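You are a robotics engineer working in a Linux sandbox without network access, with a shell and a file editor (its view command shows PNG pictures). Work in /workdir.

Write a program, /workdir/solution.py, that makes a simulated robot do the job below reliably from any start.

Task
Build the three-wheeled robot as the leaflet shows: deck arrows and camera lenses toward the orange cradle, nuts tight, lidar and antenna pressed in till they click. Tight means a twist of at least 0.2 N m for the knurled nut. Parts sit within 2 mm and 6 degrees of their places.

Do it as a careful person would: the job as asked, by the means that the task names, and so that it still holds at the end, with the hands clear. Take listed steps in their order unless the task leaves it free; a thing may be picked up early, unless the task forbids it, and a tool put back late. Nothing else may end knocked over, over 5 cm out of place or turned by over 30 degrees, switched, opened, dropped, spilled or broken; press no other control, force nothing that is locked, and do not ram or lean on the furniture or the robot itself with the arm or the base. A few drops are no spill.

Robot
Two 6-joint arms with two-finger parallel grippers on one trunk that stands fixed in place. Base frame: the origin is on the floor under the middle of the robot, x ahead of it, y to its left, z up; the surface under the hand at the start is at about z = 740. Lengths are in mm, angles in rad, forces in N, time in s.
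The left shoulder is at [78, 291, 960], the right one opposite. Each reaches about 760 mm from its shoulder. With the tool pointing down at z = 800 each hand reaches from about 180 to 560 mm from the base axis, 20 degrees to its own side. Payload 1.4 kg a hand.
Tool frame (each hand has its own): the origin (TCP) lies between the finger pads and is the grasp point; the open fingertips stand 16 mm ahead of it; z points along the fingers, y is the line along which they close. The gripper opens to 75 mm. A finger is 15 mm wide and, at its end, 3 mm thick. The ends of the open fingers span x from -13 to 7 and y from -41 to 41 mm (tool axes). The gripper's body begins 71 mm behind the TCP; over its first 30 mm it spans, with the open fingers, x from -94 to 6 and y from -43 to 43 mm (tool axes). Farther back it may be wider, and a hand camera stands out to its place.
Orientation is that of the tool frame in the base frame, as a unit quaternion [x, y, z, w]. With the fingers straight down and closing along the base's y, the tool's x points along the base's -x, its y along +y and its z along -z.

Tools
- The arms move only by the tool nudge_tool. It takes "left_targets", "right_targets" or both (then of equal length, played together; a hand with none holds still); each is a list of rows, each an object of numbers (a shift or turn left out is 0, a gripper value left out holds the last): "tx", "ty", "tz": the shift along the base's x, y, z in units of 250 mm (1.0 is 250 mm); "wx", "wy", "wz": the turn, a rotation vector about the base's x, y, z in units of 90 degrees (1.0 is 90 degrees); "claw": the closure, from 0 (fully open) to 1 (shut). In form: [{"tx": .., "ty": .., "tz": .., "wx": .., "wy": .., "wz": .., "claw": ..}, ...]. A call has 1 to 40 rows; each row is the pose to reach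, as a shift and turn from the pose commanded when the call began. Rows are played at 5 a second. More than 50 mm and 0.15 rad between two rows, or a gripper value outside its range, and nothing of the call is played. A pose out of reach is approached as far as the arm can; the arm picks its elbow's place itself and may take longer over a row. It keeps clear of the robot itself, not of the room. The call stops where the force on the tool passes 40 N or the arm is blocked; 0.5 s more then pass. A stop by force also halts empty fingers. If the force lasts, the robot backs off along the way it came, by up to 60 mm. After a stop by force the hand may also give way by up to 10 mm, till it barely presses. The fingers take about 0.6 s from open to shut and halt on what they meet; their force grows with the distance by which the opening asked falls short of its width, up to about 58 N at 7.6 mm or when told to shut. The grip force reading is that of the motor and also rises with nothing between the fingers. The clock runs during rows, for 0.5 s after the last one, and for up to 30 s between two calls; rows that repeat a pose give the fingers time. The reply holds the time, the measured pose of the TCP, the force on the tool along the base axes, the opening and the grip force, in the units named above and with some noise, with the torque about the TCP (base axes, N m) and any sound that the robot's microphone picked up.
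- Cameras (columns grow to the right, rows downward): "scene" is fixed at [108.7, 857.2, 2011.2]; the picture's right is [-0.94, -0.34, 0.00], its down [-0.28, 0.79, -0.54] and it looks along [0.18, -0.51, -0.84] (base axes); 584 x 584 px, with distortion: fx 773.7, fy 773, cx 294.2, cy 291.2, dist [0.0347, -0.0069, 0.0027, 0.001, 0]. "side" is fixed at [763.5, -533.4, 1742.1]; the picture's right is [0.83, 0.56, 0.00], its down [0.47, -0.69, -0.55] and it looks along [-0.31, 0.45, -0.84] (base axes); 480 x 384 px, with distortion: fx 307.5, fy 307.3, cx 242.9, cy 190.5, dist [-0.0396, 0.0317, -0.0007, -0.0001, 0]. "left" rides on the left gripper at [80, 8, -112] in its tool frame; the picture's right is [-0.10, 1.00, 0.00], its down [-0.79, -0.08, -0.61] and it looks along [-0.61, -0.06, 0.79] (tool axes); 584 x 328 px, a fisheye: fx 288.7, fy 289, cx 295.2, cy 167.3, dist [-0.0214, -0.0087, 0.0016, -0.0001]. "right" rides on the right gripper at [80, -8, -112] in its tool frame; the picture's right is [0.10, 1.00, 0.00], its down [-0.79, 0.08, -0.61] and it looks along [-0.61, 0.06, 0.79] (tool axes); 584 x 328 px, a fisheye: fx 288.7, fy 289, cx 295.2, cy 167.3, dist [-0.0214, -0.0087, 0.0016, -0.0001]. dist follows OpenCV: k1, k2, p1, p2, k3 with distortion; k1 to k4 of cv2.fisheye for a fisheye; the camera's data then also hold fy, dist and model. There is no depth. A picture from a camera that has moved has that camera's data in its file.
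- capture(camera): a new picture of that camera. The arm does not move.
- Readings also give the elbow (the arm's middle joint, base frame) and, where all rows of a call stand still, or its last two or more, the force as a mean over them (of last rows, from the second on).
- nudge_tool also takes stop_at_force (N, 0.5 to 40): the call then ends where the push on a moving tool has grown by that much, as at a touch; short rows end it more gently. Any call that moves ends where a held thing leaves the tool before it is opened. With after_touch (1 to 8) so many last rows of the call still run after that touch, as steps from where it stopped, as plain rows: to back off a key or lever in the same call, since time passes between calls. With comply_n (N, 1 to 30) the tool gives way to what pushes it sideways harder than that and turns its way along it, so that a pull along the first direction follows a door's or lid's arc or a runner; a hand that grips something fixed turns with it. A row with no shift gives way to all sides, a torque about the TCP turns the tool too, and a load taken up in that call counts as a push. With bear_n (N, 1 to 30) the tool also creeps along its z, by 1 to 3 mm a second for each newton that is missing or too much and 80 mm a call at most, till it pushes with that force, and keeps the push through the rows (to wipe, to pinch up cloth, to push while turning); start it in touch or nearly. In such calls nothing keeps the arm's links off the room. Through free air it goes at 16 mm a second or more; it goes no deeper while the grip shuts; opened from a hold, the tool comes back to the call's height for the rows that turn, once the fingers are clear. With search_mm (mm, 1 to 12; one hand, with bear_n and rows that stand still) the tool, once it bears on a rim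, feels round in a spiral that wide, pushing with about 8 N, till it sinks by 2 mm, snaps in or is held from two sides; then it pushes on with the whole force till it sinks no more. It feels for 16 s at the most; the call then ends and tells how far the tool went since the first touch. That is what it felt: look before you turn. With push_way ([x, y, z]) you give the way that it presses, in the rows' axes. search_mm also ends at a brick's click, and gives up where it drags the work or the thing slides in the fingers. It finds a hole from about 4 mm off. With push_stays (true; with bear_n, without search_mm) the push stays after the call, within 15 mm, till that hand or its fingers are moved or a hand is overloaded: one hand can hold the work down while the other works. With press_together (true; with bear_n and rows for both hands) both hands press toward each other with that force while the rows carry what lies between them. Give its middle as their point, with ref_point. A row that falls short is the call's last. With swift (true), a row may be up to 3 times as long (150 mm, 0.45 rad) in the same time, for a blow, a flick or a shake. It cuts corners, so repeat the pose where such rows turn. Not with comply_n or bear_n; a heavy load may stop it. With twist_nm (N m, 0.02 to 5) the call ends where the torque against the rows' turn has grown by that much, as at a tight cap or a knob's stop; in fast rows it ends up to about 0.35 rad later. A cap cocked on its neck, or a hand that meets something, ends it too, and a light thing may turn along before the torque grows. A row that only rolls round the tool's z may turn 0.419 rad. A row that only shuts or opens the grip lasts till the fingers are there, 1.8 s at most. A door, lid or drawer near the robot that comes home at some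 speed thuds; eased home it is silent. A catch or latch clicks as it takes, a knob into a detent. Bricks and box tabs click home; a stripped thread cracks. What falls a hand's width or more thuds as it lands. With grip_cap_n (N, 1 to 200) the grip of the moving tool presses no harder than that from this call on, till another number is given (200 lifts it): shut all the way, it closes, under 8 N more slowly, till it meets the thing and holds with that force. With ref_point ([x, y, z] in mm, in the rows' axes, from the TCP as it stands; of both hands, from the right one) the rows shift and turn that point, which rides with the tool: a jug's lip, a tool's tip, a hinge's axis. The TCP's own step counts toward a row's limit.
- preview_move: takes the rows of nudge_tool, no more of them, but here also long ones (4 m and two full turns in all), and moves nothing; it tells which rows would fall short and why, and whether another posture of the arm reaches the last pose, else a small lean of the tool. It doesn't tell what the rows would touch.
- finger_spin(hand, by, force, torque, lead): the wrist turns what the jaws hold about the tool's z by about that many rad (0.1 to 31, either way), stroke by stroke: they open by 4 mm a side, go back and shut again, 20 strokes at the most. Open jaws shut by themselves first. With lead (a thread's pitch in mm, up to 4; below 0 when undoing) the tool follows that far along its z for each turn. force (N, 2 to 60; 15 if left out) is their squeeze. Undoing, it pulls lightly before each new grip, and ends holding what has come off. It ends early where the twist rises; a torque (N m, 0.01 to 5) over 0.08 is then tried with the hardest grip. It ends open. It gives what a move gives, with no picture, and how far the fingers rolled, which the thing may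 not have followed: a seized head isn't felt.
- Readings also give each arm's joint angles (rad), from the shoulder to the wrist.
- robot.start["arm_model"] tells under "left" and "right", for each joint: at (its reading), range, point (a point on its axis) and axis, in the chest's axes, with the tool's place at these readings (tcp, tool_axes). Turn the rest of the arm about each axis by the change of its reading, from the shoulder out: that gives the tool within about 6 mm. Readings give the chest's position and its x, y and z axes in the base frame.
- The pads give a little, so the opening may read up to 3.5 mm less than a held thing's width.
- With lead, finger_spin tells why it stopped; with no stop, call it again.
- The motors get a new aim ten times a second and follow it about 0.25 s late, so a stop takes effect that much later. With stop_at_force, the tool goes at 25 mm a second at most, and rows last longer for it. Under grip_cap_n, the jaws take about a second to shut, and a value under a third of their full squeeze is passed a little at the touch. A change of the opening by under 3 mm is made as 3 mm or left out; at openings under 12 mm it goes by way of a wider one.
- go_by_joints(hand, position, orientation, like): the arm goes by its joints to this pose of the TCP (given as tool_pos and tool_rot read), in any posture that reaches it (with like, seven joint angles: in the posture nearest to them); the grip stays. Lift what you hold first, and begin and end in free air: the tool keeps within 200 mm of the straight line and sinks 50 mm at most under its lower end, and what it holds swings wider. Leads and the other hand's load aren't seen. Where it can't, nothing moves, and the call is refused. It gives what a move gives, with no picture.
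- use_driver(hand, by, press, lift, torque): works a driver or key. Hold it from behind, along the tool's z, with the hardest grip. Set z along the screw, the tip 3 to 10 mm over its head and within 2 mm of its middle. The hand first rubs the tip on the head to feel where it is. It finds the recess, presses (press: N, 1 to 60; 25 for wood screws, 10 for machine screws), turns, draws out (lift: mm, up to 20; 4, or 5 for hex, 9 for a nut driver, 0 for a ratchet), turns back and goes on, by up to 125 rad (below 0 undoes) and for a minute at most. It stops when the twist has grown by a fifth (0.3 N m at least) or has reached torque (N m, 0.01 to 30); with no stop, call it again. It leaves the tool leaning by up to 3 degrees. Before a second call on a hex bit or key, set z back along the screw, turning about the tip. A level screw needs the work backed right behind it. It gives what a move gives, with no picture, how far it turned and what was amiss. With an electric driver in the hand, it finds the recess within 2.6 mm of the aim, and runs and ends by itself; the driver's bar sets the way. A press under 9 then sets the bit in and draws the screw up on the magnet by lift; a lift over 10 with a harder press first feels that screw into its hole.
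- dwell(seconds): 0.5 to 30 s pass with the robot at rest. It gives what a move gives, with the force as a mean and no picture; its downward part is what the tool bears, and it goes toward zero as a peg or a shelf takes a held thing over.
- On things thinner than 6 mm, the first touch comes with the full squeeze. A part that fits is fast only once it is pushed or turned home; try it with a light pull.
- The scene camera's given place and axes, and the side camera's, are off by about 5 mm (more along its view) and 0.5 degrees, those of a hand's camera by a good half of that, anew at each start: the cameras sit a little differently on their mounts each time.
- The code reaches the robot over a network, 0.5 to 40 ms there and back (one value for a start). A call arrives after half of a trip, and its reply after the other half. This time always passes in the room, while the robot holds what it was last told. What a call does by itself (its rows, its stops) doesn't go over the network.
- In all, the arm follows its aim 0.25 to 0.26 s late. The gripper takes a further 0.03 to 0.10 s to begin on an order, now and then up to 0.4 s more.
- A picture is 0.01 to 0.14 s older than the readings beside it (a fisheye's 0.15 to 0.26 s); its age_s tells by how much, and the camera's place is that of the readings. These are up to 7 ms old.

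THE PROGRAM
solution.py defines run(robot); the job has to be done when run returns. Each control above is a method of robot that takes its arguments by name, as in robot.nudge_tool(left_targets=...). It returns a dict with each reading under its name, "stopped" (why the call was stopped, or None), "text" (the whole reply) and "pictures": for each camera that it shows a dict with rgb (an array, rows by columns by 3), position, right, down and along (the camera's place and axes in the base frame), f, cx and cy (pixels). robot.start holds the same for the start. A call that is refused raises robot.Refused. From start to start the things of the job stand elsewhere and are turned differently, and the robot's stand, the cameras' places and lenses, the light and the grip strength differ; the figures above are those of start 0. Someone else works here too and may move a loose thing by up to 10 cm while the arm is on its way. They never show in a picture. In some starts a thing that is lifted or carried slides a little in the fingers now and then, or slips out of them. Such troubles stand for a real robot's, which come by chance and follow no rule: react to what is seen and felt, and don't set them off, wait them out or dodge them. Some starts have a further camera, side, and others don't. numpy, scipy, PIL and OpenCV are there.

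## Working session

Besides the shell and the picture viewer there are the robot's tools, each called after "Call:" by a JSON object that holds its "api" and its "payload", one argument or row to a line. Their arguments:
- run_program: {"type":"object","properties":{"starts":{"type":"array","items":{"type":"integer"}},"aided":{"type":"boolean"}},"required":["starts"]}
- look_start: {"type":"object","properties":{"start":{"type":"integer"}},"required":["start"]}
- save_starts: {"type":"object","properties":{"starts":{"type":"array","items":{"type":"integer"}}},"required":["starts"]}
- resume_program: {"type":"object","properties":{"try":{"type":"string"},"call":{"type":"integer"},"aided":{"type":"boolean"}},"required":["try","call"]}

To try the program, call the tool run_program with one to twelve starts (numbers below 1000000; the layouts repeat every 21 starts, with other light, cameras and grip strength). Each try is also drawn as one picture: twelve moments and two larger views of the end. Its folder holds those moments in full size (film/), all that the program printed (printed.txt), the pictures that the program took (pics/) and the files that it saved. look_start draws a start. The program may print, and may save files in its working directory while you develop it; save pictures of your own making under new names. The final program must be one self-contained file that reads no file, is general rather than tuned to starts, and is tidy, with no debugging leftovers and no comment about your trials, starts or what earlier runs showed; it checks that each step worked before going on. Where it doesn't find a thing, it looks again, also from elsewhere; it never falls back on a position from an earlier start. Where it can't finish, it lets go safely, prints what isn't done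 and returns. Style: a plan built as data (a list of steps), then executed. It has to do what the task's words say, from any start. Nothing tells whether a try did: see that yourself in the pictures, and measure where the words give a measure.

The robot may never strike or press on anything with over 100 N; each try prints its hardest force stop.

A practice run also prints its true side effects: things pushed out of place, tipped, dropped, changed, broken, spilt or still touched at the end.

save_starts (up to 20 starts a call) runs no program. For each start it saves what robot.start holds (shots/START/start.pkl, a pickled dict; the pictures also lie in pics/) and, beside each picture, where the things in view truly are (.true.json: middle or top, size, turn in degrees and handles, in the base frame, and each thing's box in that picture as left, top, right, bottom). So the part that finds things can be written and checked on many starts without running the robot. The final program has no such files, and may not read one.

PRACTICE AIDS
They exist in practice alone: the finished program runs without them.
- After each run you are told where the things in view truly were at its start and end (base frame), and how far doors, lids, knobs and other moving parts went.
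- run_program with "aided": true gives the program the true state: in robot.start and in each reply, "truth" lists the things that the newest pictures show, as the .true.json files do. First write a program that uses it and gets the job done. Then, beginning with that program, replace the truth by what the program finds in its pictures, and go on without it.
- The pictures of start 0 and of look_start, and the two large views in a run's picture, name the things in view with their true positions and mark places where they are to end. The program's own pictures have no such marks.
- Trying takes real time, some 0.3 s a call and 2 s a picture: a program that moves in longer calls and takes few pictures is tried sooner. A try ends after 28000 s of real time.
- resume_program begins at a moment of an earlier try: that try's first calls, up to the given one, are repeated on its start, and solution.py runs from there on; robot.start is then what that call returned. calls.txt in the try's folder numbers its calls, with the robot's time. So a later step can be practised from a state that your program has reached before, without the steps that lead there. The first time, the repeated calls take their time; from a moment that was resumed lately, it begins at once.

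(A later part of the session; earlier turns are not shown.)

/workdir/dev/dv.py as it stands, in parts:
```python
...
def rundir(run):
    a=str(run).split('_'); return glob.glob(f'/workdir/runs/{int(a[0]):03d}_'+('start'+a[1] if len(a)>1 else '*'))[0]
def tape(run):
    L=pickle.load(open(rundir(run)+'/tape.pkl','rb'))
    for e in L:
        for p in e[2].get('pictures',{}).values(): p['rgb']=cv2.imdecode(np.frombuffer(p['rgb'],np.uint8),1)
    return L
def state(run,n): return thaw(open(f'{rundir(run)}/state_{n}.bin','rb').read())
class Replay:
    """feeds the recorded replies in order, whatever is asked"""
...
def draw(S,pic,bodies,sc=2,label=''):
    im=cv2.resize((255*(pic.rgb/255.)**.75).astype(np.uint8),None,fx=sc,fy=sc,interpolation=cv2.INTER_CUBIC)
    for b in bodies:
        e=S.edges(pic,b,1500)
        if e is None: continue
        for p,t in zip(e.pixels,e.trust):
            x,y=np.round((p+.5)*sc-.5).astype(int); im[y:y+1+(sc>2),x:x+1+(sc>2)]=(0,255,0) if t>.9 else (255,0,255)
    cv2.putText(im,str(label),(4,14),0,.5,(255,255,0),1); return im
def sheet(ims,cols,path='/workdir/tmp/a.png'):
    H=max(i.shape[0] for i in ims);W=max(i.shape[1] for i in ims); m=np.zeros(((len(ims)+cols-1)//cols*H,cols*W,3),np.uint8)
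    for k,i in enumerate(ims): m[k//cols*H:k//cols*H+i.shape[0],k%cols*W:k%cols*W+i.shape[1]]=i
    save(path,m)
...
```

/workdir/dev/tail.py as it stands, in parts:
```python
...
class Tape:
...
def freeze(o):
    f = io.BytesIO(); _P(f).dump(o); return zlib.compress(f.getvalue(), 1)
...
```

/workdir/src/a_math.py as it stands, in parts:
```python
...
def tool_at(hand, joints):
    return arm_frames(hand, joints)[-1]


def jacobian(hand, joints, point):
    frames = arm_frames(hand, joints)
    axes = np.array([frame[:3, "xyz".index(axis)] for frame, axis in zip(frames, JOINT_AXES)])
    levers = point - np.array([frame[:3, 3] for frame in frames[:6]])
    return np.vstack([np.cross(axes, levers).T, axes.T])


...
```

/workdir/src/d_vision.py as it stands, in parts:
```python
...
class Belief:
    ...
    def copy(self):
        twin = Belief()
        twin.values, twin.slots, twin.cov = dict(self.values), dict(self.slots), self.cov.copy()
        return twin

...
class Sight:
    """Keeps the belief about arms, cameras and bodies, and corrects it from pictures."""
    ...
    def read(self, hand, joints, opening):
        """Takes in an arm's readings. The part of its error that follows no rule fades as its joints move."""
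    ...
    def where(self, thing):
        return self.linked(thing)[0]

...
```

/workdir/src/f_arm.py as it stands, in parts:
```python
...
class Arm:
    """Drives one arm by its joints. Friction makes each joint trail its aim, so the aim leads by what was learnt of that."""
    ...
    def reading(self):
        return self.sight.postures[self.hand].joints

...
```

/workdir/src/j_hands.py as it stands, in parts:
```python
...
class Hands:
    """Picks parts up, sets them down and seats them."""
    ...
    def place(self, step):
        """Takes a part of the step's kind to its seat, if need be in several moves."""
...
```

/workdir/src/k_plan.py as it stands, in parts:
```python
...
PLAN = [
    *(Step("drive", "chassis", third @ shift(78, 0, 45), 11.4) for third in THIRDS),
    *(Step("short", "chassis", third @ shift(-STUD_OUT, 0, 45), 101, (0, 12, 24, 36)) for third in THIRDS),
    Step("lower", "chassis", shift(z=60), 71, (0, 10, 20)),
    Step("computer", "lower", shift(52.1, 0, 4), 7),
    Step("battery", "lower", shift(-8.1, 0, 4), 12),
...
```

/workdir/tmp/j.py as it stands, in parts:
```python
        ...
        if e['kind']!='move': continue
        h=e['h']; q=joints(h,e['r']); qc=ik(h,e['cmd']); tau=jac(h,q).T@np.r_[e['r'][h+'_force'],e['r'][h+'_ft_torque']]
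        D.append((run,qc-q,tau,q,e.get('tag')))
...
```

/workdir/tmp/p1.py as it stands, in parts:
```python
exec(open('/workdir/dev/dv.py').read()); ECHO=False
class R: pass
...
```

```bash
cd /workdir && cat src/i_grasps.py; cat dev/tail.py dev/dv.py
```

```text
# ---------------------------------------------------------------- grasps and moves

HOVER, DETOUR = 45.0, 2.5
ACROSS = turn("z", np.pi / 2)
PAD = np.array([(4.9, 13.3), (-3.6, 13.3), (-22, -8), (4.9, -8)])
LOW_BALLS = np.array([(82, 0, -115, 18), (5, 0, 14.5, 1.5), (-3, 0, 14.5, 1.5), (-85, 0, -66, 14), (-44, 0, -165, 35)])

# Pairs of faces that the pads can take: the frame between them, whose y is the line of closing, then their
# distance and their half sizes along x and z. A cylinder is touched along a line, so one half size is 0.
HANDLES = {
    "drive": [(np.eye(4), 35.1, 13.5, 14.4),
              *((shift(29.2) @ turn("x", radians(roll)), 51.2, 9.5, 0) for roll in range(-36, 37, 9))],
    "short": [(np.eye(4), 14, 0, 15)],
    "long": [(np.eye(4), 14, 0, 25)],
    "lower": [(shift(-8.1, 0, 10) @ ACROSS, 42.4, 39, 6), (shift(52.1, 0, 7.5) @ ACROSS, 40.4, 31, 3.5),
              (shift(52.1, 0, 7.5), 62.4, 20, 3.5), *((shift(-8.1, y, 10), 2.3, 12, 6) for y in (-38.1, 38.1))],
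    "upper": [*((shift(z=10.5) @ way, 37, 0, 6.5) for way in ROUND[:12]), (shift(57.9, 0, 7.5) @ ACROSS, 30.3, 36, 3.5)],
    "nut": [(shift(z=11.65), 26.2, 0, 5.3)],
    "battery": [(shift(z=15) @ ACROSS, 35.3, 35.5, 15), (shift(z=15), 71, 17.6, 15)],
    "computer": [(shift(z=8.35) @ ACROSS, 33, 27.6, 8.35), (shift(z=8.35), 55.2, 16.5, 8.35)],
    "stereo": [(shift(z=14) @ ACROSS, 22.6, 14, 14), (shift(z=14), 64.6, 11.3, 14)],
    "lidar": [(shift(z=32.8), 46.2, 0, 10.5)],
    "antenna": [(shift(z=12.2), 12.7, 0, 12.2), (shift(z=50), 8.3, 0, 20)],
}


class Grasps:
    """The tool poses, in a part's frame, at which the pads hold it firmly and nothing else of the hand touches it."""

    def __init__(self, kind):
        shape, found, pad = SHAPES[kind], [], ConvexHull(PAD).equations
        leans = turn("y", np.pi + radians(np.arange(-135, 136, 7.5)))
        for frame, width, half_x, half_z in HANDLES[kind]:
            face = np.array([(x, 0, z) for x in np.arange(-half_x, half_x + 0.1, 1.5) for z in np.arange(-half_z, half_z + 0.1, 0.5)])
            heights = np.linspace(-half_z, half_z, 2 * int(half_z / 6) + 3) if half_z else [0]
            anchors = [(0, 0, z) for z in heights] + [(x, 0, half_z / 2) for x in (5 - half_x, half_x - 5) if half_x > 15]
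            depths = shift(z=[-4.5, -8, -11.5] if half_x * half_z == 0 else [-7.5, -11])[:, None, None, None]
            tools = (pose(at=anchors)[:, None, None] @ leans[:, None] @ HALF_TURNS @ depths).reshape(-1, 4, 4)
            points = carry(inverse(tools), face)[..., ::2]
            touch = (points @ pad[:, :2].T + pad[:, 2] < 0).all(-1)[..., None]
            count = touch.sum(1) + 1e-6
            middle = (points * touch).sum(1) / count
            extent = np.sqrt(((points - middle[:, None]) ** 2 * touch).sum((1, 2)) / count[:, 0])
            tools = frame @ tools
            balls = placed(tools, hand_balls("left", width + 5))
            gap = (shape.distance(balls[..., :3].reshape(-1, 3)).reshape(len(tools), -1) - balls[..., 3]).min(1)
            lever = norm(tools[:, :3, 3] + 7 * tools[:, :3, 2] - shape.middle, axis=1)
            cost = ((3.5 / np.maximum(extent, 0.1)) ** 2 + (lever / 40) ** 2 + (max(width - 55, 0) / 9) ** 2
                    + 2 * (width < 6) + 2 * abs(frame[2, 1]) + 0.7 * (half_z == 0))
            found += [(tools[k], width, cost[k]) for k in np.flatnonzero((extent > 1.9) & (gap > 0.5))]
        tools, widths, costs = (np.array(column) for column in zip(*found))
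        signs = ((KINDS[kind].turns[:, None] @ tools) * np.sqrt(np.arange(2, 18)).reshape(4, 4)).sum((2, 3)).min(0)
        unlike = np.unique(signs.round(5), return_index=True)[1]
        self.tools, self.widths, self.costs = tools[unlike], widths[unlike], costs[unlike]


def backed(tools, distance):
    """The tool poses drawn back as nearly straight up as the open fingers can without sweeping sideways."""
    closing = tools[..., :3, 1]
    return pose(at=distance * unit(UP - closing * closing[..., 2:])) @ tools


@dataclass
class Move:
    """One pick and one put of a part. The turn is one that doesn't matter to the part, chosen to suit the grasp."""
    arm: Arm
    grasp: np.ndarray
    width: float
    turn: np.ndarray
    target: np.ndarray
    final: bool
    cost: float


class Planner:
    """Chooses hand and grasp for taking a part to its seat, or to a spot on the bench from which that is easier."""

    def __init__(self, rig):
        self.rig, self.sight, self.grasps = rig, rig.sight, {kind: Grasps(kind) for kind in HANDLES}

    def costs(self, body, frames, grasps, widths, rise=HOVER, careful=True):
        """For each arm, part frame and grasp, how awkward it is to come down on the part from that far above."""
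        tools = frames[:, None] @ grasps
        low = (tools[..., 2, :] @ np.c_[LOW_BALLS[:, :3], np.ones(len(LOW_BALLS))].T - LOW_BALLS[:, 3]).min(-1)
        index = np.nonzero((low > BENCH) & (tools[..., 2, 2] < 0.05) & (abs(tools[..., 2, 1]) < 0.7))
        costs = np.full((2, *tools.shape[:2]), np.inf)
        for arm, cost in zip(self.rig.arms.values(), costs):
            ends = arm.joints_for(shift(z=[0, rise])[:, None] @ tools[index])
            cost[index] = arm.strain(ends).mean(0) + 0.8 * (1 + tools[index][:, 2, 2]) + 2 * tools[index][:, 2, 1] ** 2
            if careful:
                space, gaps = Space(arm, skip=[body]), np.where(np.isfinite(cost), FAR, 0)
                for height, width in itertools.product(rise * np.linspace(0, 1, 3 + int(rise / 40)) ** 1.5, set(widths)):
                    open_ = np.argwhere((gaps > 0.7) & (widths == width))
                    for first in range(0, len(open_), 1000):
                        chunk = tuple(open_[first:first + 1000].T)
                        balls = arm.balls(arm.joints_for(backed(tools[chunk], height)), min(width + 7, OPEN), loaded=False)
                        gaps[chunk] = np.minimum(gaps[chunk], np.nan_to_num(space.gaps(balls).min(1)))
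                cost += np.where(gaps > 0.7, np.maximum(6 - gaps, 0) ** 2 / 14, np.inf)
        return costs

    def spots(self, body):
        """Part frames at free places, indexed by place and heading, then by turns that don't matter; and their costs."""
        sight, shape, known = self.sight, body.shape, KINDS[body.kind]
        places = np.c_[sight.random.uniform((215, -600), (620, 600), (600, 2)), np.full(600, BENCH)]
        if body.kind in ("lower", "upper"):
            places[:80] = carry(sight.station, DECK_RACKS.repeat(40, 0) + sight.random.uniform(-1, 1, (80, 3)) * (28, 24, 0))
        reach = norm((shape.edge_points - shape.middle)[:, :2], axis=1).max()
        disc = np.mgrid[-96:97:12, -96:97:12, 9:10].reshape(3, -1).T
        disc = np.vstack([disc[norm(disc[:, :2], axis=1) < reach], *carry(ROUND, [(reach, 0, 9), (reach, 0, 60)])])
        balls = placed(pose(at=places), np.c_[disc, np.zeros(len(disc))])
        room = Space(self.rig.arms["left"], skip=[body]).gaps(balls, floor=1).min(1)
        room[:80] *= 2 if body.kind in ("lower", "upper") else 1
        room[~sight.on_bench(places, reach + 25)] = 0
        far = np.array([norm((places - arm_base(hand))[:, :2], axis=1) for hand in HANDS])
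        chosen, free = [], room > 8.5
        for distance in [far.max(0), *far] * 6:
            if free.any():
                chosen.append(np.where(free, abs(distance - 400) / 10 - np.minimum(room, 25), np.inf).argmin())
                free &= norm(places - places[chosen[-1]], axis=1) > 30 + 3 * len(chosen)
        stance = known.stances[0] @ shift(*-shape.middle)
        stance = shift(z=-carry(stance, shape.corners)[:, 2].min()) @ stance
        headings = UPRIGHT if len(known.turns) >= len(ROUND) else ROUND[:len(ROUND) // len(known.turns)]
        frames = pose(at=places[chosen])[:, None, None] @ headings[:, None] @ stance @ known.turns
        return frames.reshape(-1, len(known.turns), 4, 4), np.repeat(np.maximum(25 - room[chosen], 0) / 15, len(headings))

    def plan(self, body, seats, seat_costs, rise):
        """The first move of the cheapest way to any of these seat frames; None if the part cannot be taken where it is."""
        grasps, turns = self.grasps[body.kind], KINDS[body.kind].turns
        picks = self.costs(body, self.sight.where(body) @ turns, grasps.tools, grasps.widths)
        puts = self.costs(body, seats, grasps.tools, grasps.widths, rise) + seat_costs[:, None]
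        ranks = [(costs.min((0, 1)) + grasps.costs) for costs in (picks, puts)]
        if not np.isfinite(ranks[0]).any():
            return None
        chosen = np.unique([np.argsort(rank)[:150] for rank in (*ranks, (picks.min(1) + puts.min(1)).min(0) + grasps.costs)])
        picks, puts, effort = picks[..., chosen], puts[..., chosen], grasps.costs[chosen]
        tools, widths = grasps.tools[chosen], grasps.widths[chosen]
        taken, seated = picks.min(1) + effort, puts.min(1)
        onward = seated
        if (taken + seated).min() >= ranks[0].min() + ranks[1].min() + DETOUR:
            spots, spot_costs = self.spots(body)
            rests = self.costs(body, spots.reshape(-1, 4, 4), tools, widths, careful=False).reshape(2, *spots.shape[:2], len(chosen))
            checked = set()
            while len(spots):
                onward, rest = seated, rests.min(2)
                for _ in range(2):
                    values = (rest + (onward + effort)[:, None]).min((0, 2)) + spot_costs + DETOUR
                    detours = rest + values[:, None]
                    onward = np.minimum(seated, detours.min(1))
                side, grasp = np.unravel_index((taken + onward).argmin(), taken.shape)
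                spot = detours[side, :, grasp].argmin()
                if spot in checked or seated[side, grasp] <= onward[side, grasp]:
                    break
                checked.add(spot)
                rests[:, spot] = self.costs(body, spots[spot], tools, widths)
        total = taken + onward
        note("plan", body.kind, "direct", (taken + seated).min(), "best", total.min(), "pick", ranks[0].min(), "seat", ranks[1].min())  #dbg
        if not np.isfinite(total).any():
            raise Trouble(f"no grasp takes the {KINDS[body.kind].name} to its place")
        side, grasp = np.unravel_index(total.argmin(), total.shape)
        final = seated[side, grasp] <= onward[side, grasp]
        target = seats[puts[side, :, grasp].argmin()] if final else spots[spot, rests[side, spot, :, grasp].argmin()]
        return Move(self.rig.arms[HANDS[side]], tools[grasp], widths[grasp], turns[picks[side, :, grasp].argmin()],
                    target, final, total.min())

    def spot_for(self, arm, width):
        """Where the arm can set down what it holds."""
        body = arm.load
        spots, spot_costs = self.spots(body)
        frames, grasp = spots.reshape(-1, 4, 4), inverse(self.sight.belief.values[body])
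        costs = self.costs(body, frames, grasp[None], np.array([width]))[HANDS.index(arm.hand), :, 0]
        if not np.isfinite(costs).any():
            raise Trouble(f"there is no place to set the {KINDS[body.kind].name} down")
        return frames[(costs + spot_costs.repeat(spots.shape[1])).argmin()]


# ======================================================================== dev tail
import pickle, time, traceback, io, base64, zlib, os
np.set_printoptions(precision=2, suppress=True, linewidth=220)
_T0 = time.time(); _NOTES = []; _TAPE = None
def _fmt(a):
    if isinstance(a, (float, np.floating)): return f"{a:.2f}"
    if isinstance(a, (list, tuple)): return "(" + " ".join(_fmt(b) for b in a) + ")"
    return str(a)
def note(*a):
    _NOTES.append(f"[{len(_TAPE.log) - 1 + _TAPE.base if _TAPE else 0} {time.time() - _T0:.0f}s] " + " ".join(_fmt(b) for b in a))
    if ECHO: print(_NOTES[-1])
ECHO = False
class Tape:
    def __init__(s, robot):
        s._r = robot; s.start = robot.start; s.Refused = robot.Refused; s.base = 0
        s.log = [("start", {}, s.slim(robot.start), 0)]; s.spent = 0
    def slim(s, r):
        r = dict(r)
        if "pictures" in r:
            r["pictures"] = {c: {**p, "rgb": cv2.imencode(".png", np.asarray(p["rgb"]))[1].tobytes()} for c, p in r["pictures"].items()}
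        return r
    def __getattr__(s, name):
        def call(**kw):
            t = time.time()
            try: r = getattr(s._r, name)(**kw)
            except s.Refused as e:
                s.log.append((name, kw, {"refused": str(e)}, time.time() - t)); note("REFUSED", name, e); raise
            s.log.append((name, kw, s.slim(r), time.time() - t)); s.spent += time.time() - t
            return r
        return call
class _P(pickle.Pickler):
    def persistent_id(s, o):
        if isinstance(o, type) and globals().get(o.__name__) is o and o.__module__ == Trouble.__module__: return ("g", o.__name__)
        if isinstance(o, Shape):
            for k, v in SHAPES.items():
                if v is o: return ("s", k)
        if isinstance(o, Tape): return ("r", 0)
class _U(pickle.Unpickler):
    def persistent_load(s, i): return globals()[i[1]] if i[0] == "g" else SHAPES[i[1]] if i[0] == "s" else _TAPE
def freeze(o):
    f = io.BytesIO(); _P(f).dump(o); return zlib.compress(f.getvalue(), 1)
def thaw(b): return _U(io.BytesIO(zlib.decompress(b))).load()
def checkpoint(o, name=""):
    if SAVE:
        n = len(_TAPE.log) - 1 + _TAPE.base
        open(f"state_{n}.bin", "wb").write(freeze(o)); note("checkpoint", name)
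SAVE = True
_final_run = globals().get("run")
def run(robot):
    global _TAPE
    _TAPE = Tape(robot)
    try: dev_main(_TAPE)
    except BaseException:
        note(traceback.format_exc()); print(traceback.format_exc()[-300:])
    finally:
        pickle.dump(_TAPE.log, open("tape.pkl", "wb")); open("notes.txt", "w").write("\n".join(_NOTES) + "\n")
        print(f"calls {len(_TAPE.log) - 1} pics {sum(e[0] == 'capture' for e in _TAPE.log)} real {time.time() - _T0:.0f}s in calls {_TAPE.spent:.0f}s")
import sys,pickle,glob,json,time,os
sys.path.insert(0,'/workdir/dev')
for f in sorted(glob.glob('/workdir/src/*.py'))+['/workdir/dev/tail.py']: exec(compile(open(f).read(),f,'exec'))
from base import runlog,pics,load,things,save
ECHO=True; SAVE=False
def rundir(run):
    a=str(run).split('_'); return glob.glob(f'/workdir/runs/{int(a[0]):03d}_'+('start'+a[1] if len(a)>1 else '*'))[0]
def tape(run):
    L=pickle.load(open(rundir(run)+'/tape.pkl','rb'))
    for e in L:
        for p in e[2].get('pictures',{}).values(): p['rgb']=cv2.imdecode(np.frombuffer(p['rgb'],np.uint8),1)
    return L
def state(run,n): return thaw(open(f'{rundir(run)}/state_{n}.bin','rb').read())
class Replay:
    """feeds the recorded replies in order, whatever is asked"""
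    class Refused(Exception): pass
    class End(BaseException): pass
    def __init__(s,L,i=0,stop=None): s.L=L; s.i=i; s.start=L[i][2]; s.stop=stop or len(L)-1
    def __getattr__(s,name):
        def call(**kw):
            if s.i>=s.stop: raise Replay.End()
            s.i+=1; e=s.L[s.i]
            assert e[0]==name and set(e[1])>={k for k in kw if 'targets' in k} and e[1].get('camera')==kw.get('camera'),(s.i,e[0],list(e[1]),name,list(kw))
            return e[2]
        return call
def rd(S,r):
    for h in HANDS:
        q=np.array(r[h+'_joint angles']); s=SIDE[h]; q=np.array([s*q[0],q[1],q[3],q[4],s*(q[5]-np.pi/2),s*q[6]])
        S.read(h,q,r[h+'_gripper_width'])
def draw(S,pic,bodies,sc=2,label=''):
    im=cv2.resize((255*(pic.rgb/255.)**.75).astype(np.uint8),None,fx=sc,fy=sc,interpolation=cv2.INTER_CUBIC)
    for b in bodies:
        e=S.edges(pic,b,1500)
        if e is None: continue
        for p,t in zip(e.pixels,e.trust):
            x,y=np.round((p+.5)*sc-.5).astype(int); im[y:y+1+(sc>2),x:x+1+(sc>2)]=(0,255,0) if t>.9 else (255,0,255)
    cv2.putText(im,str(label),(4,14),0,.5,(255,255,0),1); return im
def sheet(ims,cols,path='/workdir/tmp/a.png'):
    H=max(i.shape[0] for i in ims);W=max(i.shape[1] for i in ims); m=np.zeros(((len(ims)+cols-1)//cols*H,cols*W,3),np.uint8)
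    for k,i in enumerate(ims): m[k//cols*H:k//cols*H+i.shape[0],k%cols*W:k%cols*W+i.shape[1]]=i
    save(path,m)
def truthpose(t):
    n=t['name']; c=np.array(t['centre']); Y=turn('z',radians(t['yaw'])); P=pose(at=c)@Y
    if n=='drive unit': return 'drive',P@turn('y',-radians(min(t['tilt'],11.5)))@shift(6)
    if 'spacer' in n: return n.split()[0],P@turn('x',radians(t['tilt']))
    if 'deck' in n: return n.split()[0],P@turn('z',-np.pi/2)@shift(z=-t['size'][2]/2)
    k={'robot battery':'battery','robot computer':'computer','stereo camera':'stereo','knurled nut':'nut'}[n]
    return k,P@turn('z',-np.pi/2)@shift(z=-t['size'][2]/2)
CENTRES={0:(425,-20),4:(475,-70),6:(475,30)}
def centre(lay):
    if lay%21 in CENTRES: return CENTRES[lay%21]
    c=[t['centre'] for t in things(lay%21) if t['name']=='upper deck'][0]; return c[0]-45,c[1]+235

def views(run):
    """yields (index, camera, picture data, last readings) and every reading in between via cb"""
    L=tape(run); return L
class Feed:
    """walks a tape: readings go into the rig, pictures are returned"""
    def __init__(s,run,rig=None,i=0):
        s.L=tape(run); s.i=i; s.start=s.L[0][2]; s.rig=rig or Rig(s); s.S=s.rig.sight
    def next(s):
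        while s.i+1<len(s.L):
            s.i+=1; n,kw,r,_=s.L[s.i]
            if n=='capture': return s.S.take(kw['camera'],r['pictures'][kw['camera']])
            if 'refused' not in r: s.rig.take_in(r)
def last_state(run):
    return state(run,max(int(f.split('_')[-1][:-4]) for f in glob.glob(rundir(run)+'/state_*.bin')))
def start_of(run): return int(rundir(run).split('start')[-1])
```

```bash
cd /workdir && tail -32 runs/013_start14/notes.txt | grep " fit " | cut -c1-200; ls runs/013_start14 runs/013_start14/pics | tail -20
```

```text
[247 307s]    fit left drive 0.59 138 (1.33 2020.44) moved [ 1.37 -1.48  0.26 -0.05 -0.37 -0.22] sd [1.78 1.35 2.08 0.44 0.5  0.3 ]
[247 307s]    fit left drive 0.44 182 (0.89 11105.21) moved [-0.81 -0.03  0.43  0.05  0.02 -0.03] sd [0.54 0.53 0.5  0.3  0.46 0.21]
[247 307s]    fit left battery 0.63 25 (4.36 617.62) moved [-0.03 -0.15 -0.9  -0.04  0.1  -0.07] sd [0.38 0.39 0.5  0.31 0.33 0.25]
[247 307s]    fit left computer 0.58 120 (4.85 3231.26) moved [ 0.05 -0.04  0.19  0.04  0.39  0.04] sd [0.23 0.29 0.33 0.31 0.34 0.23]
[249 308s]    fit left drive 0.38 125 (1.27 2075.64) moved [ 0.32 -0.24  0.14 -0.12 -0.09 -0.02] sd [1.21 0.76 1.41 0.37 0.39 0.25]
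[249 308s]    fit left drive 0.41 196 (1.03 13339.33) moved [ 4.34  0.12  1.27  0.11 -0.96 -0.01] sd [1.17 0.49 0.45 0.23 0.43 0.19]
[249 308s]    fit left battery 0.64 22 (4.55 478.84) moved [ 0.18  1.21  0.49  0.07 -0.13  0.18] sd [0.38 0.75 0.53 0.28 0.31 0.25]
[249 308s]    fit left computer 0.55 110 (4.63 3199.41) moved [ 0.05  0.14 -0.02  0.    0.26  0.01] sd [0.22 0.24 0.22 0.27 0.28 0.22]
[256 315s]    fit left drive 0.21 192 (1.36 19139.51) moved [ 0.79  1.33 -1.38  1.29 -0.21  0.01] sd [1.12 2.03 2.59 3.49 1.74 1.57]
[256 315s]    fit left drive 0.14 159 (1.50 13274.79) moved [  8.43  26.55  -3.    54.12 -13.75   7.72] sd [ 2.77  6.87  9.72 14.86  4.6   2.96]
237_right.json
237_right.png
247_left.json
247_left.png
248_right.json
248_right.png
257_left.json
257_left.png
258_right.json
258_right.png
273_left.json
273_left.png
274_right.json
274_right.png
277_left.json
277_left.png
279_left.json
279_left.png
286_left.json
286_left.png
```

```bash
cd /workdir && cat > tmp/r1.py <<'EOF'
exec(open('/workdir/dev/dv.py').read())
ECHO=False
L=tape(13); eyes=state(13,245); eyes.rig.robot=Replay(L,245); S=eyes.sight
ims=[]
of=Sight.fit
def fit(s,p,b,least=.45):
    a=draw(s,p,[b],2,'before')
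    r=of(s,p,b,0 if b.hand and len(ims)>=4 else least)
    if b.kind=='drive' and not b.seated and (b.hand or S.where(b)[0,3]<260) and norm(S.where(b)[:2,3]-(234,364))<50:
        ims.extend([a,draw(s,p,[b],2,f'after {r}')])
    return r
Sight.fit=fit
try: Hands(eyes).place(PLAN[1])
except BaseException as e: print(repr(e))
print(len(ims))
sheet([i[:, 200:1000] for i in ims[:6]],2)
EOF
OMP_NUM_THREADS=1 python tmp/r1.py
```

```text
End()
6
```

View /workdir/tmp/a.png

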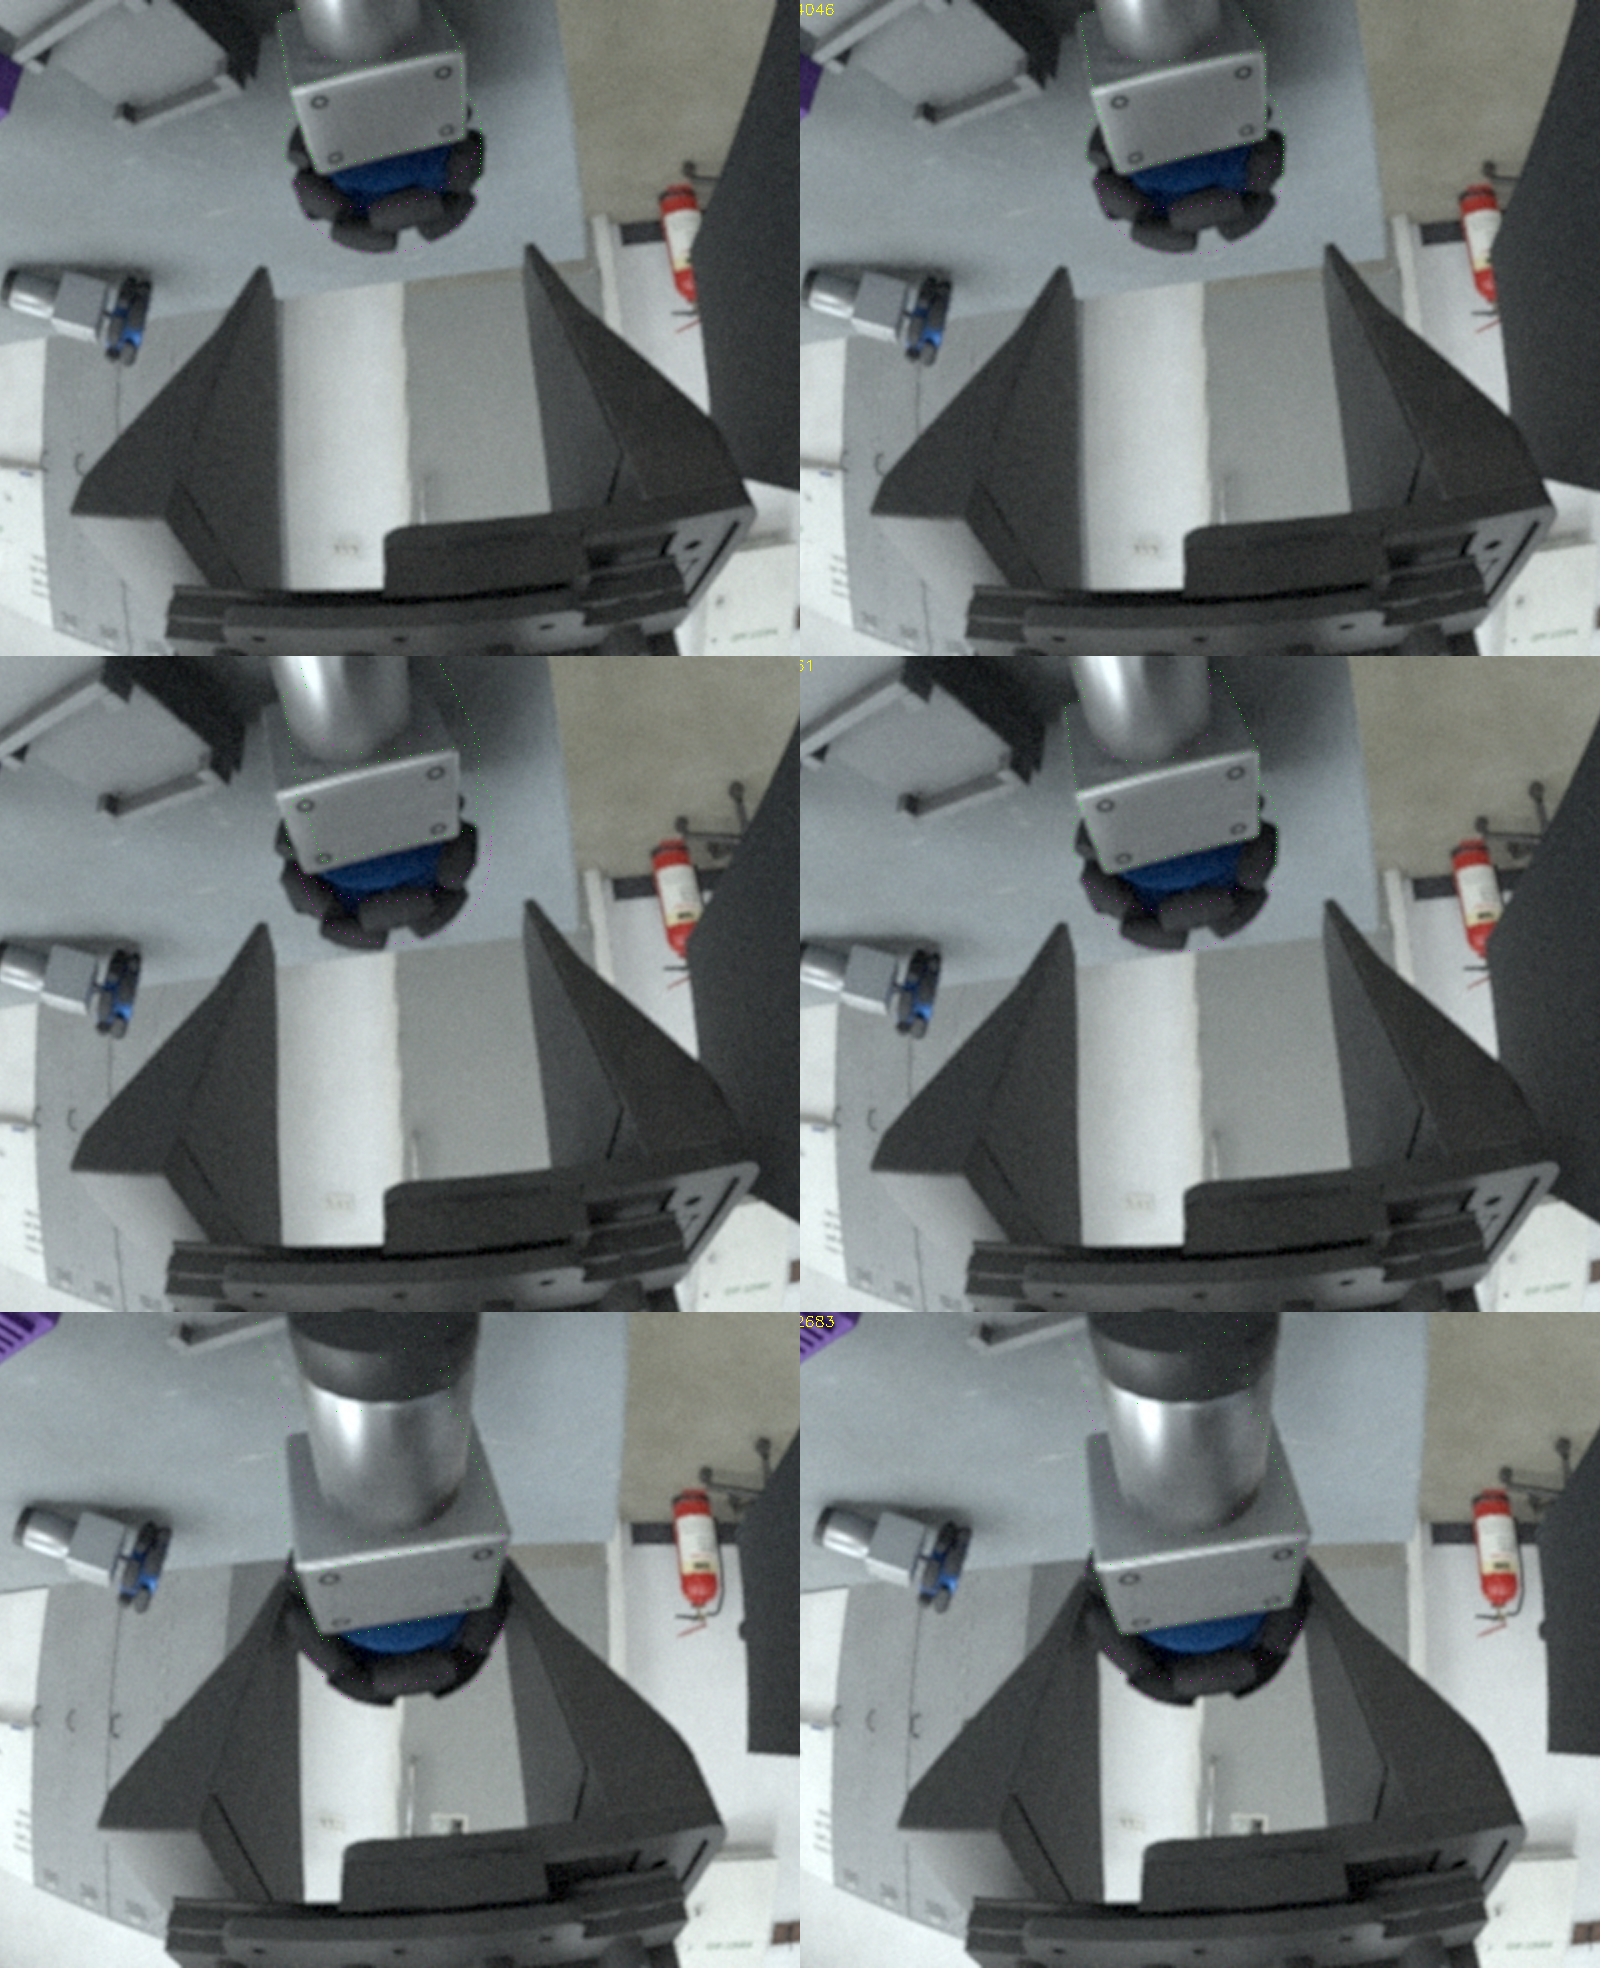

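```bash
cd /workdir && cat > tmp/r2.py <<'EOF'
exec(open('/workdir/dev/dv.py').read())
ECHO=False
L=tape(13); eyes=state(13,41); eyes.rig.robot=R=Replay(L,41,135); S=eyes.sight
os_=Arm.send
def send(a,aims,*x,**k):
    q0,a0=a.reading.copy(),a.aim.copy()
    os_(a,aims,*x,**k)
    if a.hand=='left' and R.i>56: print(R.i,'daim',np.degrees(a.aim-a0),'dq',np.degrees(a.reading-q0),'lag',np.degrees(a.aim-a.reading), f"t {a.rig.reply['t']:.1f}")
Arm.send=send
try: Hands(eyes).place(PLAN[0])
except BaseException as e: print(repr(e))
EOF
OMP_NUM_THREADS=1 python tmp/r2.py | head -48
```

```text
58 daim [ 0.    0.99 -1.   -0.    2.42  0.  ] dq [-0.    1.4  -1.59  0.22  0.91 -0.23] lag [-0.24  1.04 -1.59  1.14  1.14 -0.32] t 128.0
59 daim [-0.02 -0.    0.    0.   -0.01  1.63] dq [-0.07 -0.01 -0.02 -0.01 -0.01  0.61] lag [-0.19  1.04 -1.56  1.15  1.15  0.69] t 129.1
60 daim [ 0.   -0.    0.   -0.   -0.01 -1.78] dq [ 0.01 -0.02  0.    0.01  0.01 -0.68] lag [-0.2   1.05 -1.57  1.14  1.13 -0.4 ] t 130.2
61 daim [ 0.   -0.    0.    0.   -0.01  1.54] dq [-0.01  0.02 -0.04  0.01  0.    0.06] lag [-0.19  1.03 -1.53  1.14  1.12  1.07] t 131.4
62 daim [ 0.   -0.    0.    0.   -0.01  0.36] dq [-0.01  0.06 -0.03  0.   -0.01  0.52] lag [-0.19  0.97 -1.49  1.13  1.12  0.91] t 132.3
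63 daim [ 0.  -0.   0.   0.   0.1  0.5] dq [ 0.01 -0.   -0.    0.    0.29  0.8 ] lag [-0.19  0.97 -1.49  1.13  0.93  0.6 ] t 133.2
64 daim [ 0.   -0.    0.   -0.   -0.01 -1.44] dq [-0.01 -0.   -0.01 -0.02 -0.01 -0.12] lag [-0.19  0.97 -1.48  1.15  0.93 -0.72] t 134.3
65 daim [ 0.   -0.    0.   -0.   -0.01  1.53] dq [-0.    0.03 -0.07  0.03  0.01  0.35] lag [-0.18  0.93 -1.4   1.12  0.92  0.46] t 135.5
68 daim [ 0.   -0.    0.   -0.   -0.01 -1.57] dq [-0.    0.   -0.02 -0.03  0.   -0.53] lag [-0.18  0.92 -1.38  1.15  0.91 -0.58] t 136.9
69 daim [ 0.   -1.99  1.33  0.   -0.01 -0.34] dq [-0.01 -0.1   0.01  0.   -0.   -0.1 ] lag [-0.17 -0.97 -0.06  1.15  0.9  -0.82] t 138.0
70 daim [ 0.   -0.    0.12  0.   -0.01  0.  ] dq [-0.01  0.01  0.01  0.    0.   -0.  ] lag [-0.17 -0.98  0.06  1.15  0.89 -0.82] t 138.9
71 daim [ 0.   -0.    0.13  0.   -0.01  0.  ] dq [-0.   -0.04  0.08 -0.02  0.   -0.  ] lag [-0.17 -0.95  0.11  1.17  0.88 -0.82] t 139.9
72 daim [ 0.   -0.    0.   -0.   -0.01  1.9 ] dq [0.02 0.02 0.2  0.01 0.01 0.4 ] lag [-0.18 -0.97 -0.08  1.15  0.87  0.68] t 141.0
73 daim [ 0.   -0.    0.   -0.   -0.01 -2.14] dq [ 0.01 -0.    0.    0.    0.   -0.59] lag [-0.19 -0.98 -0.09  1.15  0.86 -0.86] t 142.1
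74 daim [ 0.   -0.    0.   -0.   -0.01 -0.16] dq [ 0.06  0.    0.01  0.01  0.   -0.11] lag [-0.25 -0.98 -0.09  1.14  0.84 -0.92] t 143.0
75 daim [ 0.   -0.    0.   -0.   -0.01 -0.42] dq [-0.06 -0.02 -0.01 -0.   -0.   -0.51] lag [-0.19 -0.96 -0.08  1.14  0.84 -0.83] t 144.0
78 daim [ 0.   -0.18  0.   -0.   -1.75  0.  ] dq [-0.02  0.   -0.    0.11 -0.64 -0.17] lag [-0.17 -1.15 -0.08  1.03 -0.27 -0.66] t 145.4
79 daim [ 0.   -0.15  0.   -0.   -0.01 -0.83] dq [-0.02 -0.06  0.02 -0.01 -0.17 -0.63] lag [-0.15 -1.23 -0.1   1.04 -0.11 -0.86] t 146.3
80 daim [-0.1  -0.    0.    0.   -0.01  0.  ] dq [-0.   -0.    0.01  0.    0.   -0.18] lag [-0.25 -1.24 -0.1   1.04 -0.12 -0.68] t 147.2
81 daim [ 0.   -0.    0.    0.   -0.01 -0.39] dq [ 0.03  0.   -0.   -0.01  0.1   0.01] lag [-0.28 -1.24 -0.1   1.05 -0.22 -1.08] t 148.2
82 daim [-0.03 -0.    0.    0.   -0.01  2.01] dq [-0.02 -0.    0.    0.01 -0.01  0.19] lag [-0.29 -1.24 -0.1   1.04 -0.21  0.74] t 149.3
83 daim [ 0.   -0.    0.    0.   -0.01 -1.99] dq [-0.06  0.01  0.01  0.   -0.11 -0.71] lag [-0.23 -1.26 -0.11  1.03 -0.11 -0.54] t 150.4
84 daim [ 0.   -0.    0.    0.   -0.01  2.06] dq [ 0.07 -0.04  0.07 -0.02  0.01  0.81] lag [-0.3  -1.22 -0.18  1.06 -0.13  0.71] t 151.5
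85 daim [ 0.   -0.    0.    0.   -0.01 -2.18] dq [-0.02 -0.    0.   -0.   -0.   -0.53] lag [-0.28 -1.22 -0.18  1.06 -0.13 -0.94] t 152.7
88 daim [-0.08 -0.2   0.   -0.   -0.01 -0.06] dq [-0.07 -0.01  0.01  0.03  0.01 -0.12] lag [-0.29 -1.4  -0.19  1.03 -0.15 -0.88] t 153.9
89 daim [ 0.   -0.15  0.   -0.   -0.01 -0.25] dq [-0.01 -0.01 -0.    0.06 -0.12 -0.74] lag [-0.28 -1.55 -0.19  0.97 -0.04 -0.39] t 154.8
90 daim [ 0.   -0.01 -1.64 -0.    1.63  3.45] dq [-0.    0.   -0.29 -0.02  0.23  2.29] lag [-0.28 -1.55 -1.53  0.99  1.36  0.76] t 155.9
91 daim [ 0.   -0.    0.    0.    0.17 -1.79] dq [-0.01  0.01 -0.31  0.04  0.44 -0.21] lag [-0.27 -1.56 -1.22  0.95  1.09 -0.82] t 157.1
92 daim [ 0.   -0.    0.    0.   -0.01  2.84] dq [ 0.01 -0.04 -0.01 -0.02  0.01  1.31] lag [-0.28 -1.53 -1.21  0.97  1.07  0.71] t 158.2
93 daim [ 0.   -0.    1.46  0.   -0.01 -2.19] dq [-0.01 -0.    0.01  0.01  0.   -0.69] lag [-0.27 -1.53  0.24  0.97  1.06 -0.79] t 159.3
94 daim [ 0.   -0.    0.11  0.   -0.01  0.  ] dq [-0.01 -0.02  0.33 -0.    0.01 -0.23] lag [-0.25 -1.51  0.02  0.97  1.05 -0.56] t 160.2
95 daim [ 0.   -0.    0.    0.   -1.82 -0.98] dq [ 0.    0.02  0.02  0.01 -0.57 -0.8 ] lag [-0.26 -1.54  0.    0.96 -0.2  -0.73] t 161.4
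96 daim [ 0.    3.85  0.    0.02 -0.01  0.  ] dq [-0.09  0.85  0.05 -0.01 -0.13 -0.27] lag [-0.17  1.46 -0.05  0.99 -0.07 -0.46] t 163.7
97 daim [ 0.   -3.54 -0.   -0.01 -0.01  0.  ] dq [ 0.01 -0.15 -0.03  0.02  0.   -0.01] lag [-0.18 -1.92 -0.01  0.97 -0.08 -0.45] t 165.8
100 daim [-0.19 -0.33 -0.   -0.01 -0.01 -0.51] dq [-0.   -0.06  0.01 -0.02  0.11 -0.21] lag [-0.37 -2.19 -0.02  0.98 -0.19 -0.74] t 167.0
101 daim [ 0.   -0.47 -0.   -0.01 -0.01 -0.25] dq [-0.01  0.01 -0.05  0.12 -0.1  -0.43] lag [-0.36 -2.67  0.03  0.86 -0.1  -0.57] t 168.0
102 daim [ 0.   -0.45 -0.   -0.01 -0.01 -0.25] dq [ 0.   -0.37  0.02 -0.    0.01 -0.26] lag [-0.37 -2.75  0.01  0.85 -0.12 -0.56] t 168.9
103 daim [ 0.   -0.21  0.   -0.   -0.01  0.  ] dq [-0.01 -0.48  0.08 -0.11 -0.11 -0.02] lag [-0.36 -2.48 -0.07  0.96 -0.01 -0.54] t 169.8
104 daim [ 0.    3.08 -1.8   0.    1.77  3.16] dq [-0.    0.19 -0.08 -0.    0.62  1.9 ] lag [-0.35  0.41 -1.79  0.96  1.14  0.72] t 171.2
105 daim [ 0.    0.13 -0.19  0.   -0.01  0.  ] dq [-0.02 -0.02 -0.02 -0.02 -0.    0.11] lag [-0.34  0.55 -1.95  0.98  1.14  0.61] t 172.1
106 daim [ 0.    0.13 -0.17  0.   -0.01  0.  ] dq [-0.04  0.02 -0.09  0.02 -0.01  0.01] lag [-0.3   0.66 -2.03  0.97  1.14  0.6 ] t 173.0
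107 daim [ 0.   -0.    0.    0.   -1.91 -2.6 ] dq [-0.01 -0.01 -0.02 -0.08 -0.62 -1.31] lag [-0.29  0.67 -2.01  1.05 -0.15 -0.69] t 174.2
110 daim [0.   0.1  0.   0.   1.73 1.92] dq [-0.01  0.03 -0.08  0.02  0.41  0.62] lag [-0.29  0.74 -1.93  1.03  1.16  0.6 ] t 175.5
113 daim [ 0.    1.62  0.    0.02 -0.01  0.  ] dq [-0.03  0.8  -0.13 -0.01  0.    0.11] lag [-0.26  1.56 -1.8   1.07  1.16  0.5 ] t 177.3
114 daim [ 0.   -4.44 -0.   -0.   -0.01  0.  ] dq [ 0.07 -0.11 -0.79  0.29  0.21  0.06] lag [-0.33 -2.77 -1.01  0.77  0.94  0.44] t 180.1
117 daim [ 0.    0.02  1.42  0.   -0.01  1.22] dq [-0.06 -0.03  0.12 -0.09  0.01  1.2 ] lag [-0.27 -2.72  0.29  0.86  0.92  0.45] t 181.5
118 daim [ 0.   -0.43  0.54  0.   -1.7  -2.6 ] dq [-0.   -0.6   0.39 -0.04 -0.51 -1.67] lag [-0.27 -2.54  0.44  0.9  -0.27 -0.48] t 182.6
119 daim [ 0.   -0.    0.19  0.01 -0.01  2.09] dq [ 0.01 -0.08  0.3   0.04 -0.18  0.87] lag [-0.28 -2.47  0.33  0.87 -0.1   0.74] t 183.7Exception ignored on flushing sys.stdout:
BrokenPipeError: [Errno 32] Broken pipe
```

```bash
cd /workdir && cat > tmp/r3.py <<'EOF'
exec(open('/workdir/dev/dv.py').read())
ECHO=False
L=tape(13); eyes=state(13,41); eyes.rig.robot=R=Replay(L,41,245); S=eyes.sight
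os_=Arm.send; D=[]
def send(a,aims,*x,**k):
    os_(a,aims,*x,**k)
    r=a.rig.reply; h=a.hand
    w=np.r_[r[h+'_force'],r[h+'_ft_torque']]; J=jacobian(h,a.reading,tool_at(h,a.reading)[:3,3]); J[:3]/=1000
    if h=='left': D.append(np.r_[R.i,np.degrees(a.aim-a.reading),J.T@w])
Arm.send=send
oa=Hands.align
def al(s,*a,**k):
    if not hasattr(s,'done'):
        s.done=1; rb=eyes.rig.robot; eyes.rig.robot=Tape(R); open(rundir(13)+f'/state_{R.i}.bin','wb').write(freeze(eyes)); eyes.rig.robot=rb; print('saved',R.i)
    oa(s,*a,**k)
Hands.align=al
try: Hands(eyes).place(PLAN[0])
except BaseException as e: print(repr(e))
D=np.array(D)
for j in range(6):
    A=np.c_[D[:,7+j],np.ones(len(D))]; c=np.linalg.lstsq(A,D[:,1+j],rcond=None)[0]
    print(j,c,'K',57.3/c[0],'res',np.std(A@c-D[:,1+j]))
print(L[100][2]['text'])
EOF
OMP_NUM_THREADS=1 python tmp/r3.py; cat dev/build.py; cat runs/013_start14/calls.txt | sed -n 50,60p | cut -c1-150
```

```text
saved 55
0 [-0.24 -0.06] K -237.63256007631122 res 0.21409738789218996
1 [ 0.43 -0.62] K 133.69703345919427 res 1.4509643271449337
2 [-0.48 -0.59] K -119.98001172332248 res 0.5178467643058854
3 [0.   0.65] K 111030.42722991154 res 0.4278899034044386
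4 [-1.65  0.38] K -34.623871808236714 res 0.5737073077153639
5 [-0.15 -0.03] K -379.69057163821424 res 0.6559071872278592
t: 167.0
left_tool_pos: [347.6, -21.1, 816.7]
left_tool_rot: [-0.031, 0.999, 0.009, -0.014]
left_force: [4.8, -5.2, -3.0]
left_ft_torque: [-0.04, -0.01, -0.05]
left_gripper_width: 35.5
left_gripper_force: 50.2
left_joint angles: [0.763, 0.892, 0.0, 1.204, 1.08, 1.562, 0.826]
left_elbow: [223.1, 144.0, 1126.0]
right_tool_pos: [343.0, -139.2, 835.3]
right_tool_rot: [-0.152, 0.911, 0.383, 0.033]
right_force: [-1.0, 0.7, 0.5]
right_ft_torque: [-0.1, 0.05, 0.0]
right_gripper_width: 75.0
right_gripper_force: 0.0
right_joint angles: [0.161, 0.468, 0.0, 2.039, 0.553, 0.785, -0.136]
right_elbow: [197.1, -278.0, 1196.0]
left joints allow a turn about the tool's z of: [2.967, -1.222]
chest position: [-0.0, 0.1, 960.0]
chest axes: [[1.0, 0.0, 0.0], [0.0, 1.0, 0.0], [0.0, 0.0, 1.0]]
#!/usr/bin/env python
"""build.py            -> final solution.py (no #dbg lines)
build.py MAIN.py [k=v] -> dev solution.py with tail and dev_main from MAIN.py"""
import sys,glob,re
src="\n\n".join(open(f).read().strip("\n")+"\n" for f in sorted(glob.glob('/workdir/src/*.py')))
if len(sys.argv)<2:
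    src="".join(l for l in src.splitlines(True) if not l.rstrip().endswith('#dbg'))
else:
    src+=open('/workdir/dev/tail.py').read()+"\n"+open(sys.argv[1]).read()+"\n"+"".join(a+"\n" for a in sys.argv[2:])
compile(src,'solution.py','exec')
open('/workdir/solution.py','w').write(src); print('built',src.count("\n"),'lines')
50 118.2 s nudge_tool
51 118.2 s capture
52 122.1 s nudge_tool
53 122.1 s capture
54 125.4 s nudge_tool
55 126.6 s nudge_tool
56 126.6 s capture
57 126.7 s capture
58 128.0 s nudge_tool
59 129.1 s nudge_tool
60 130.2 s nudge_tool
```

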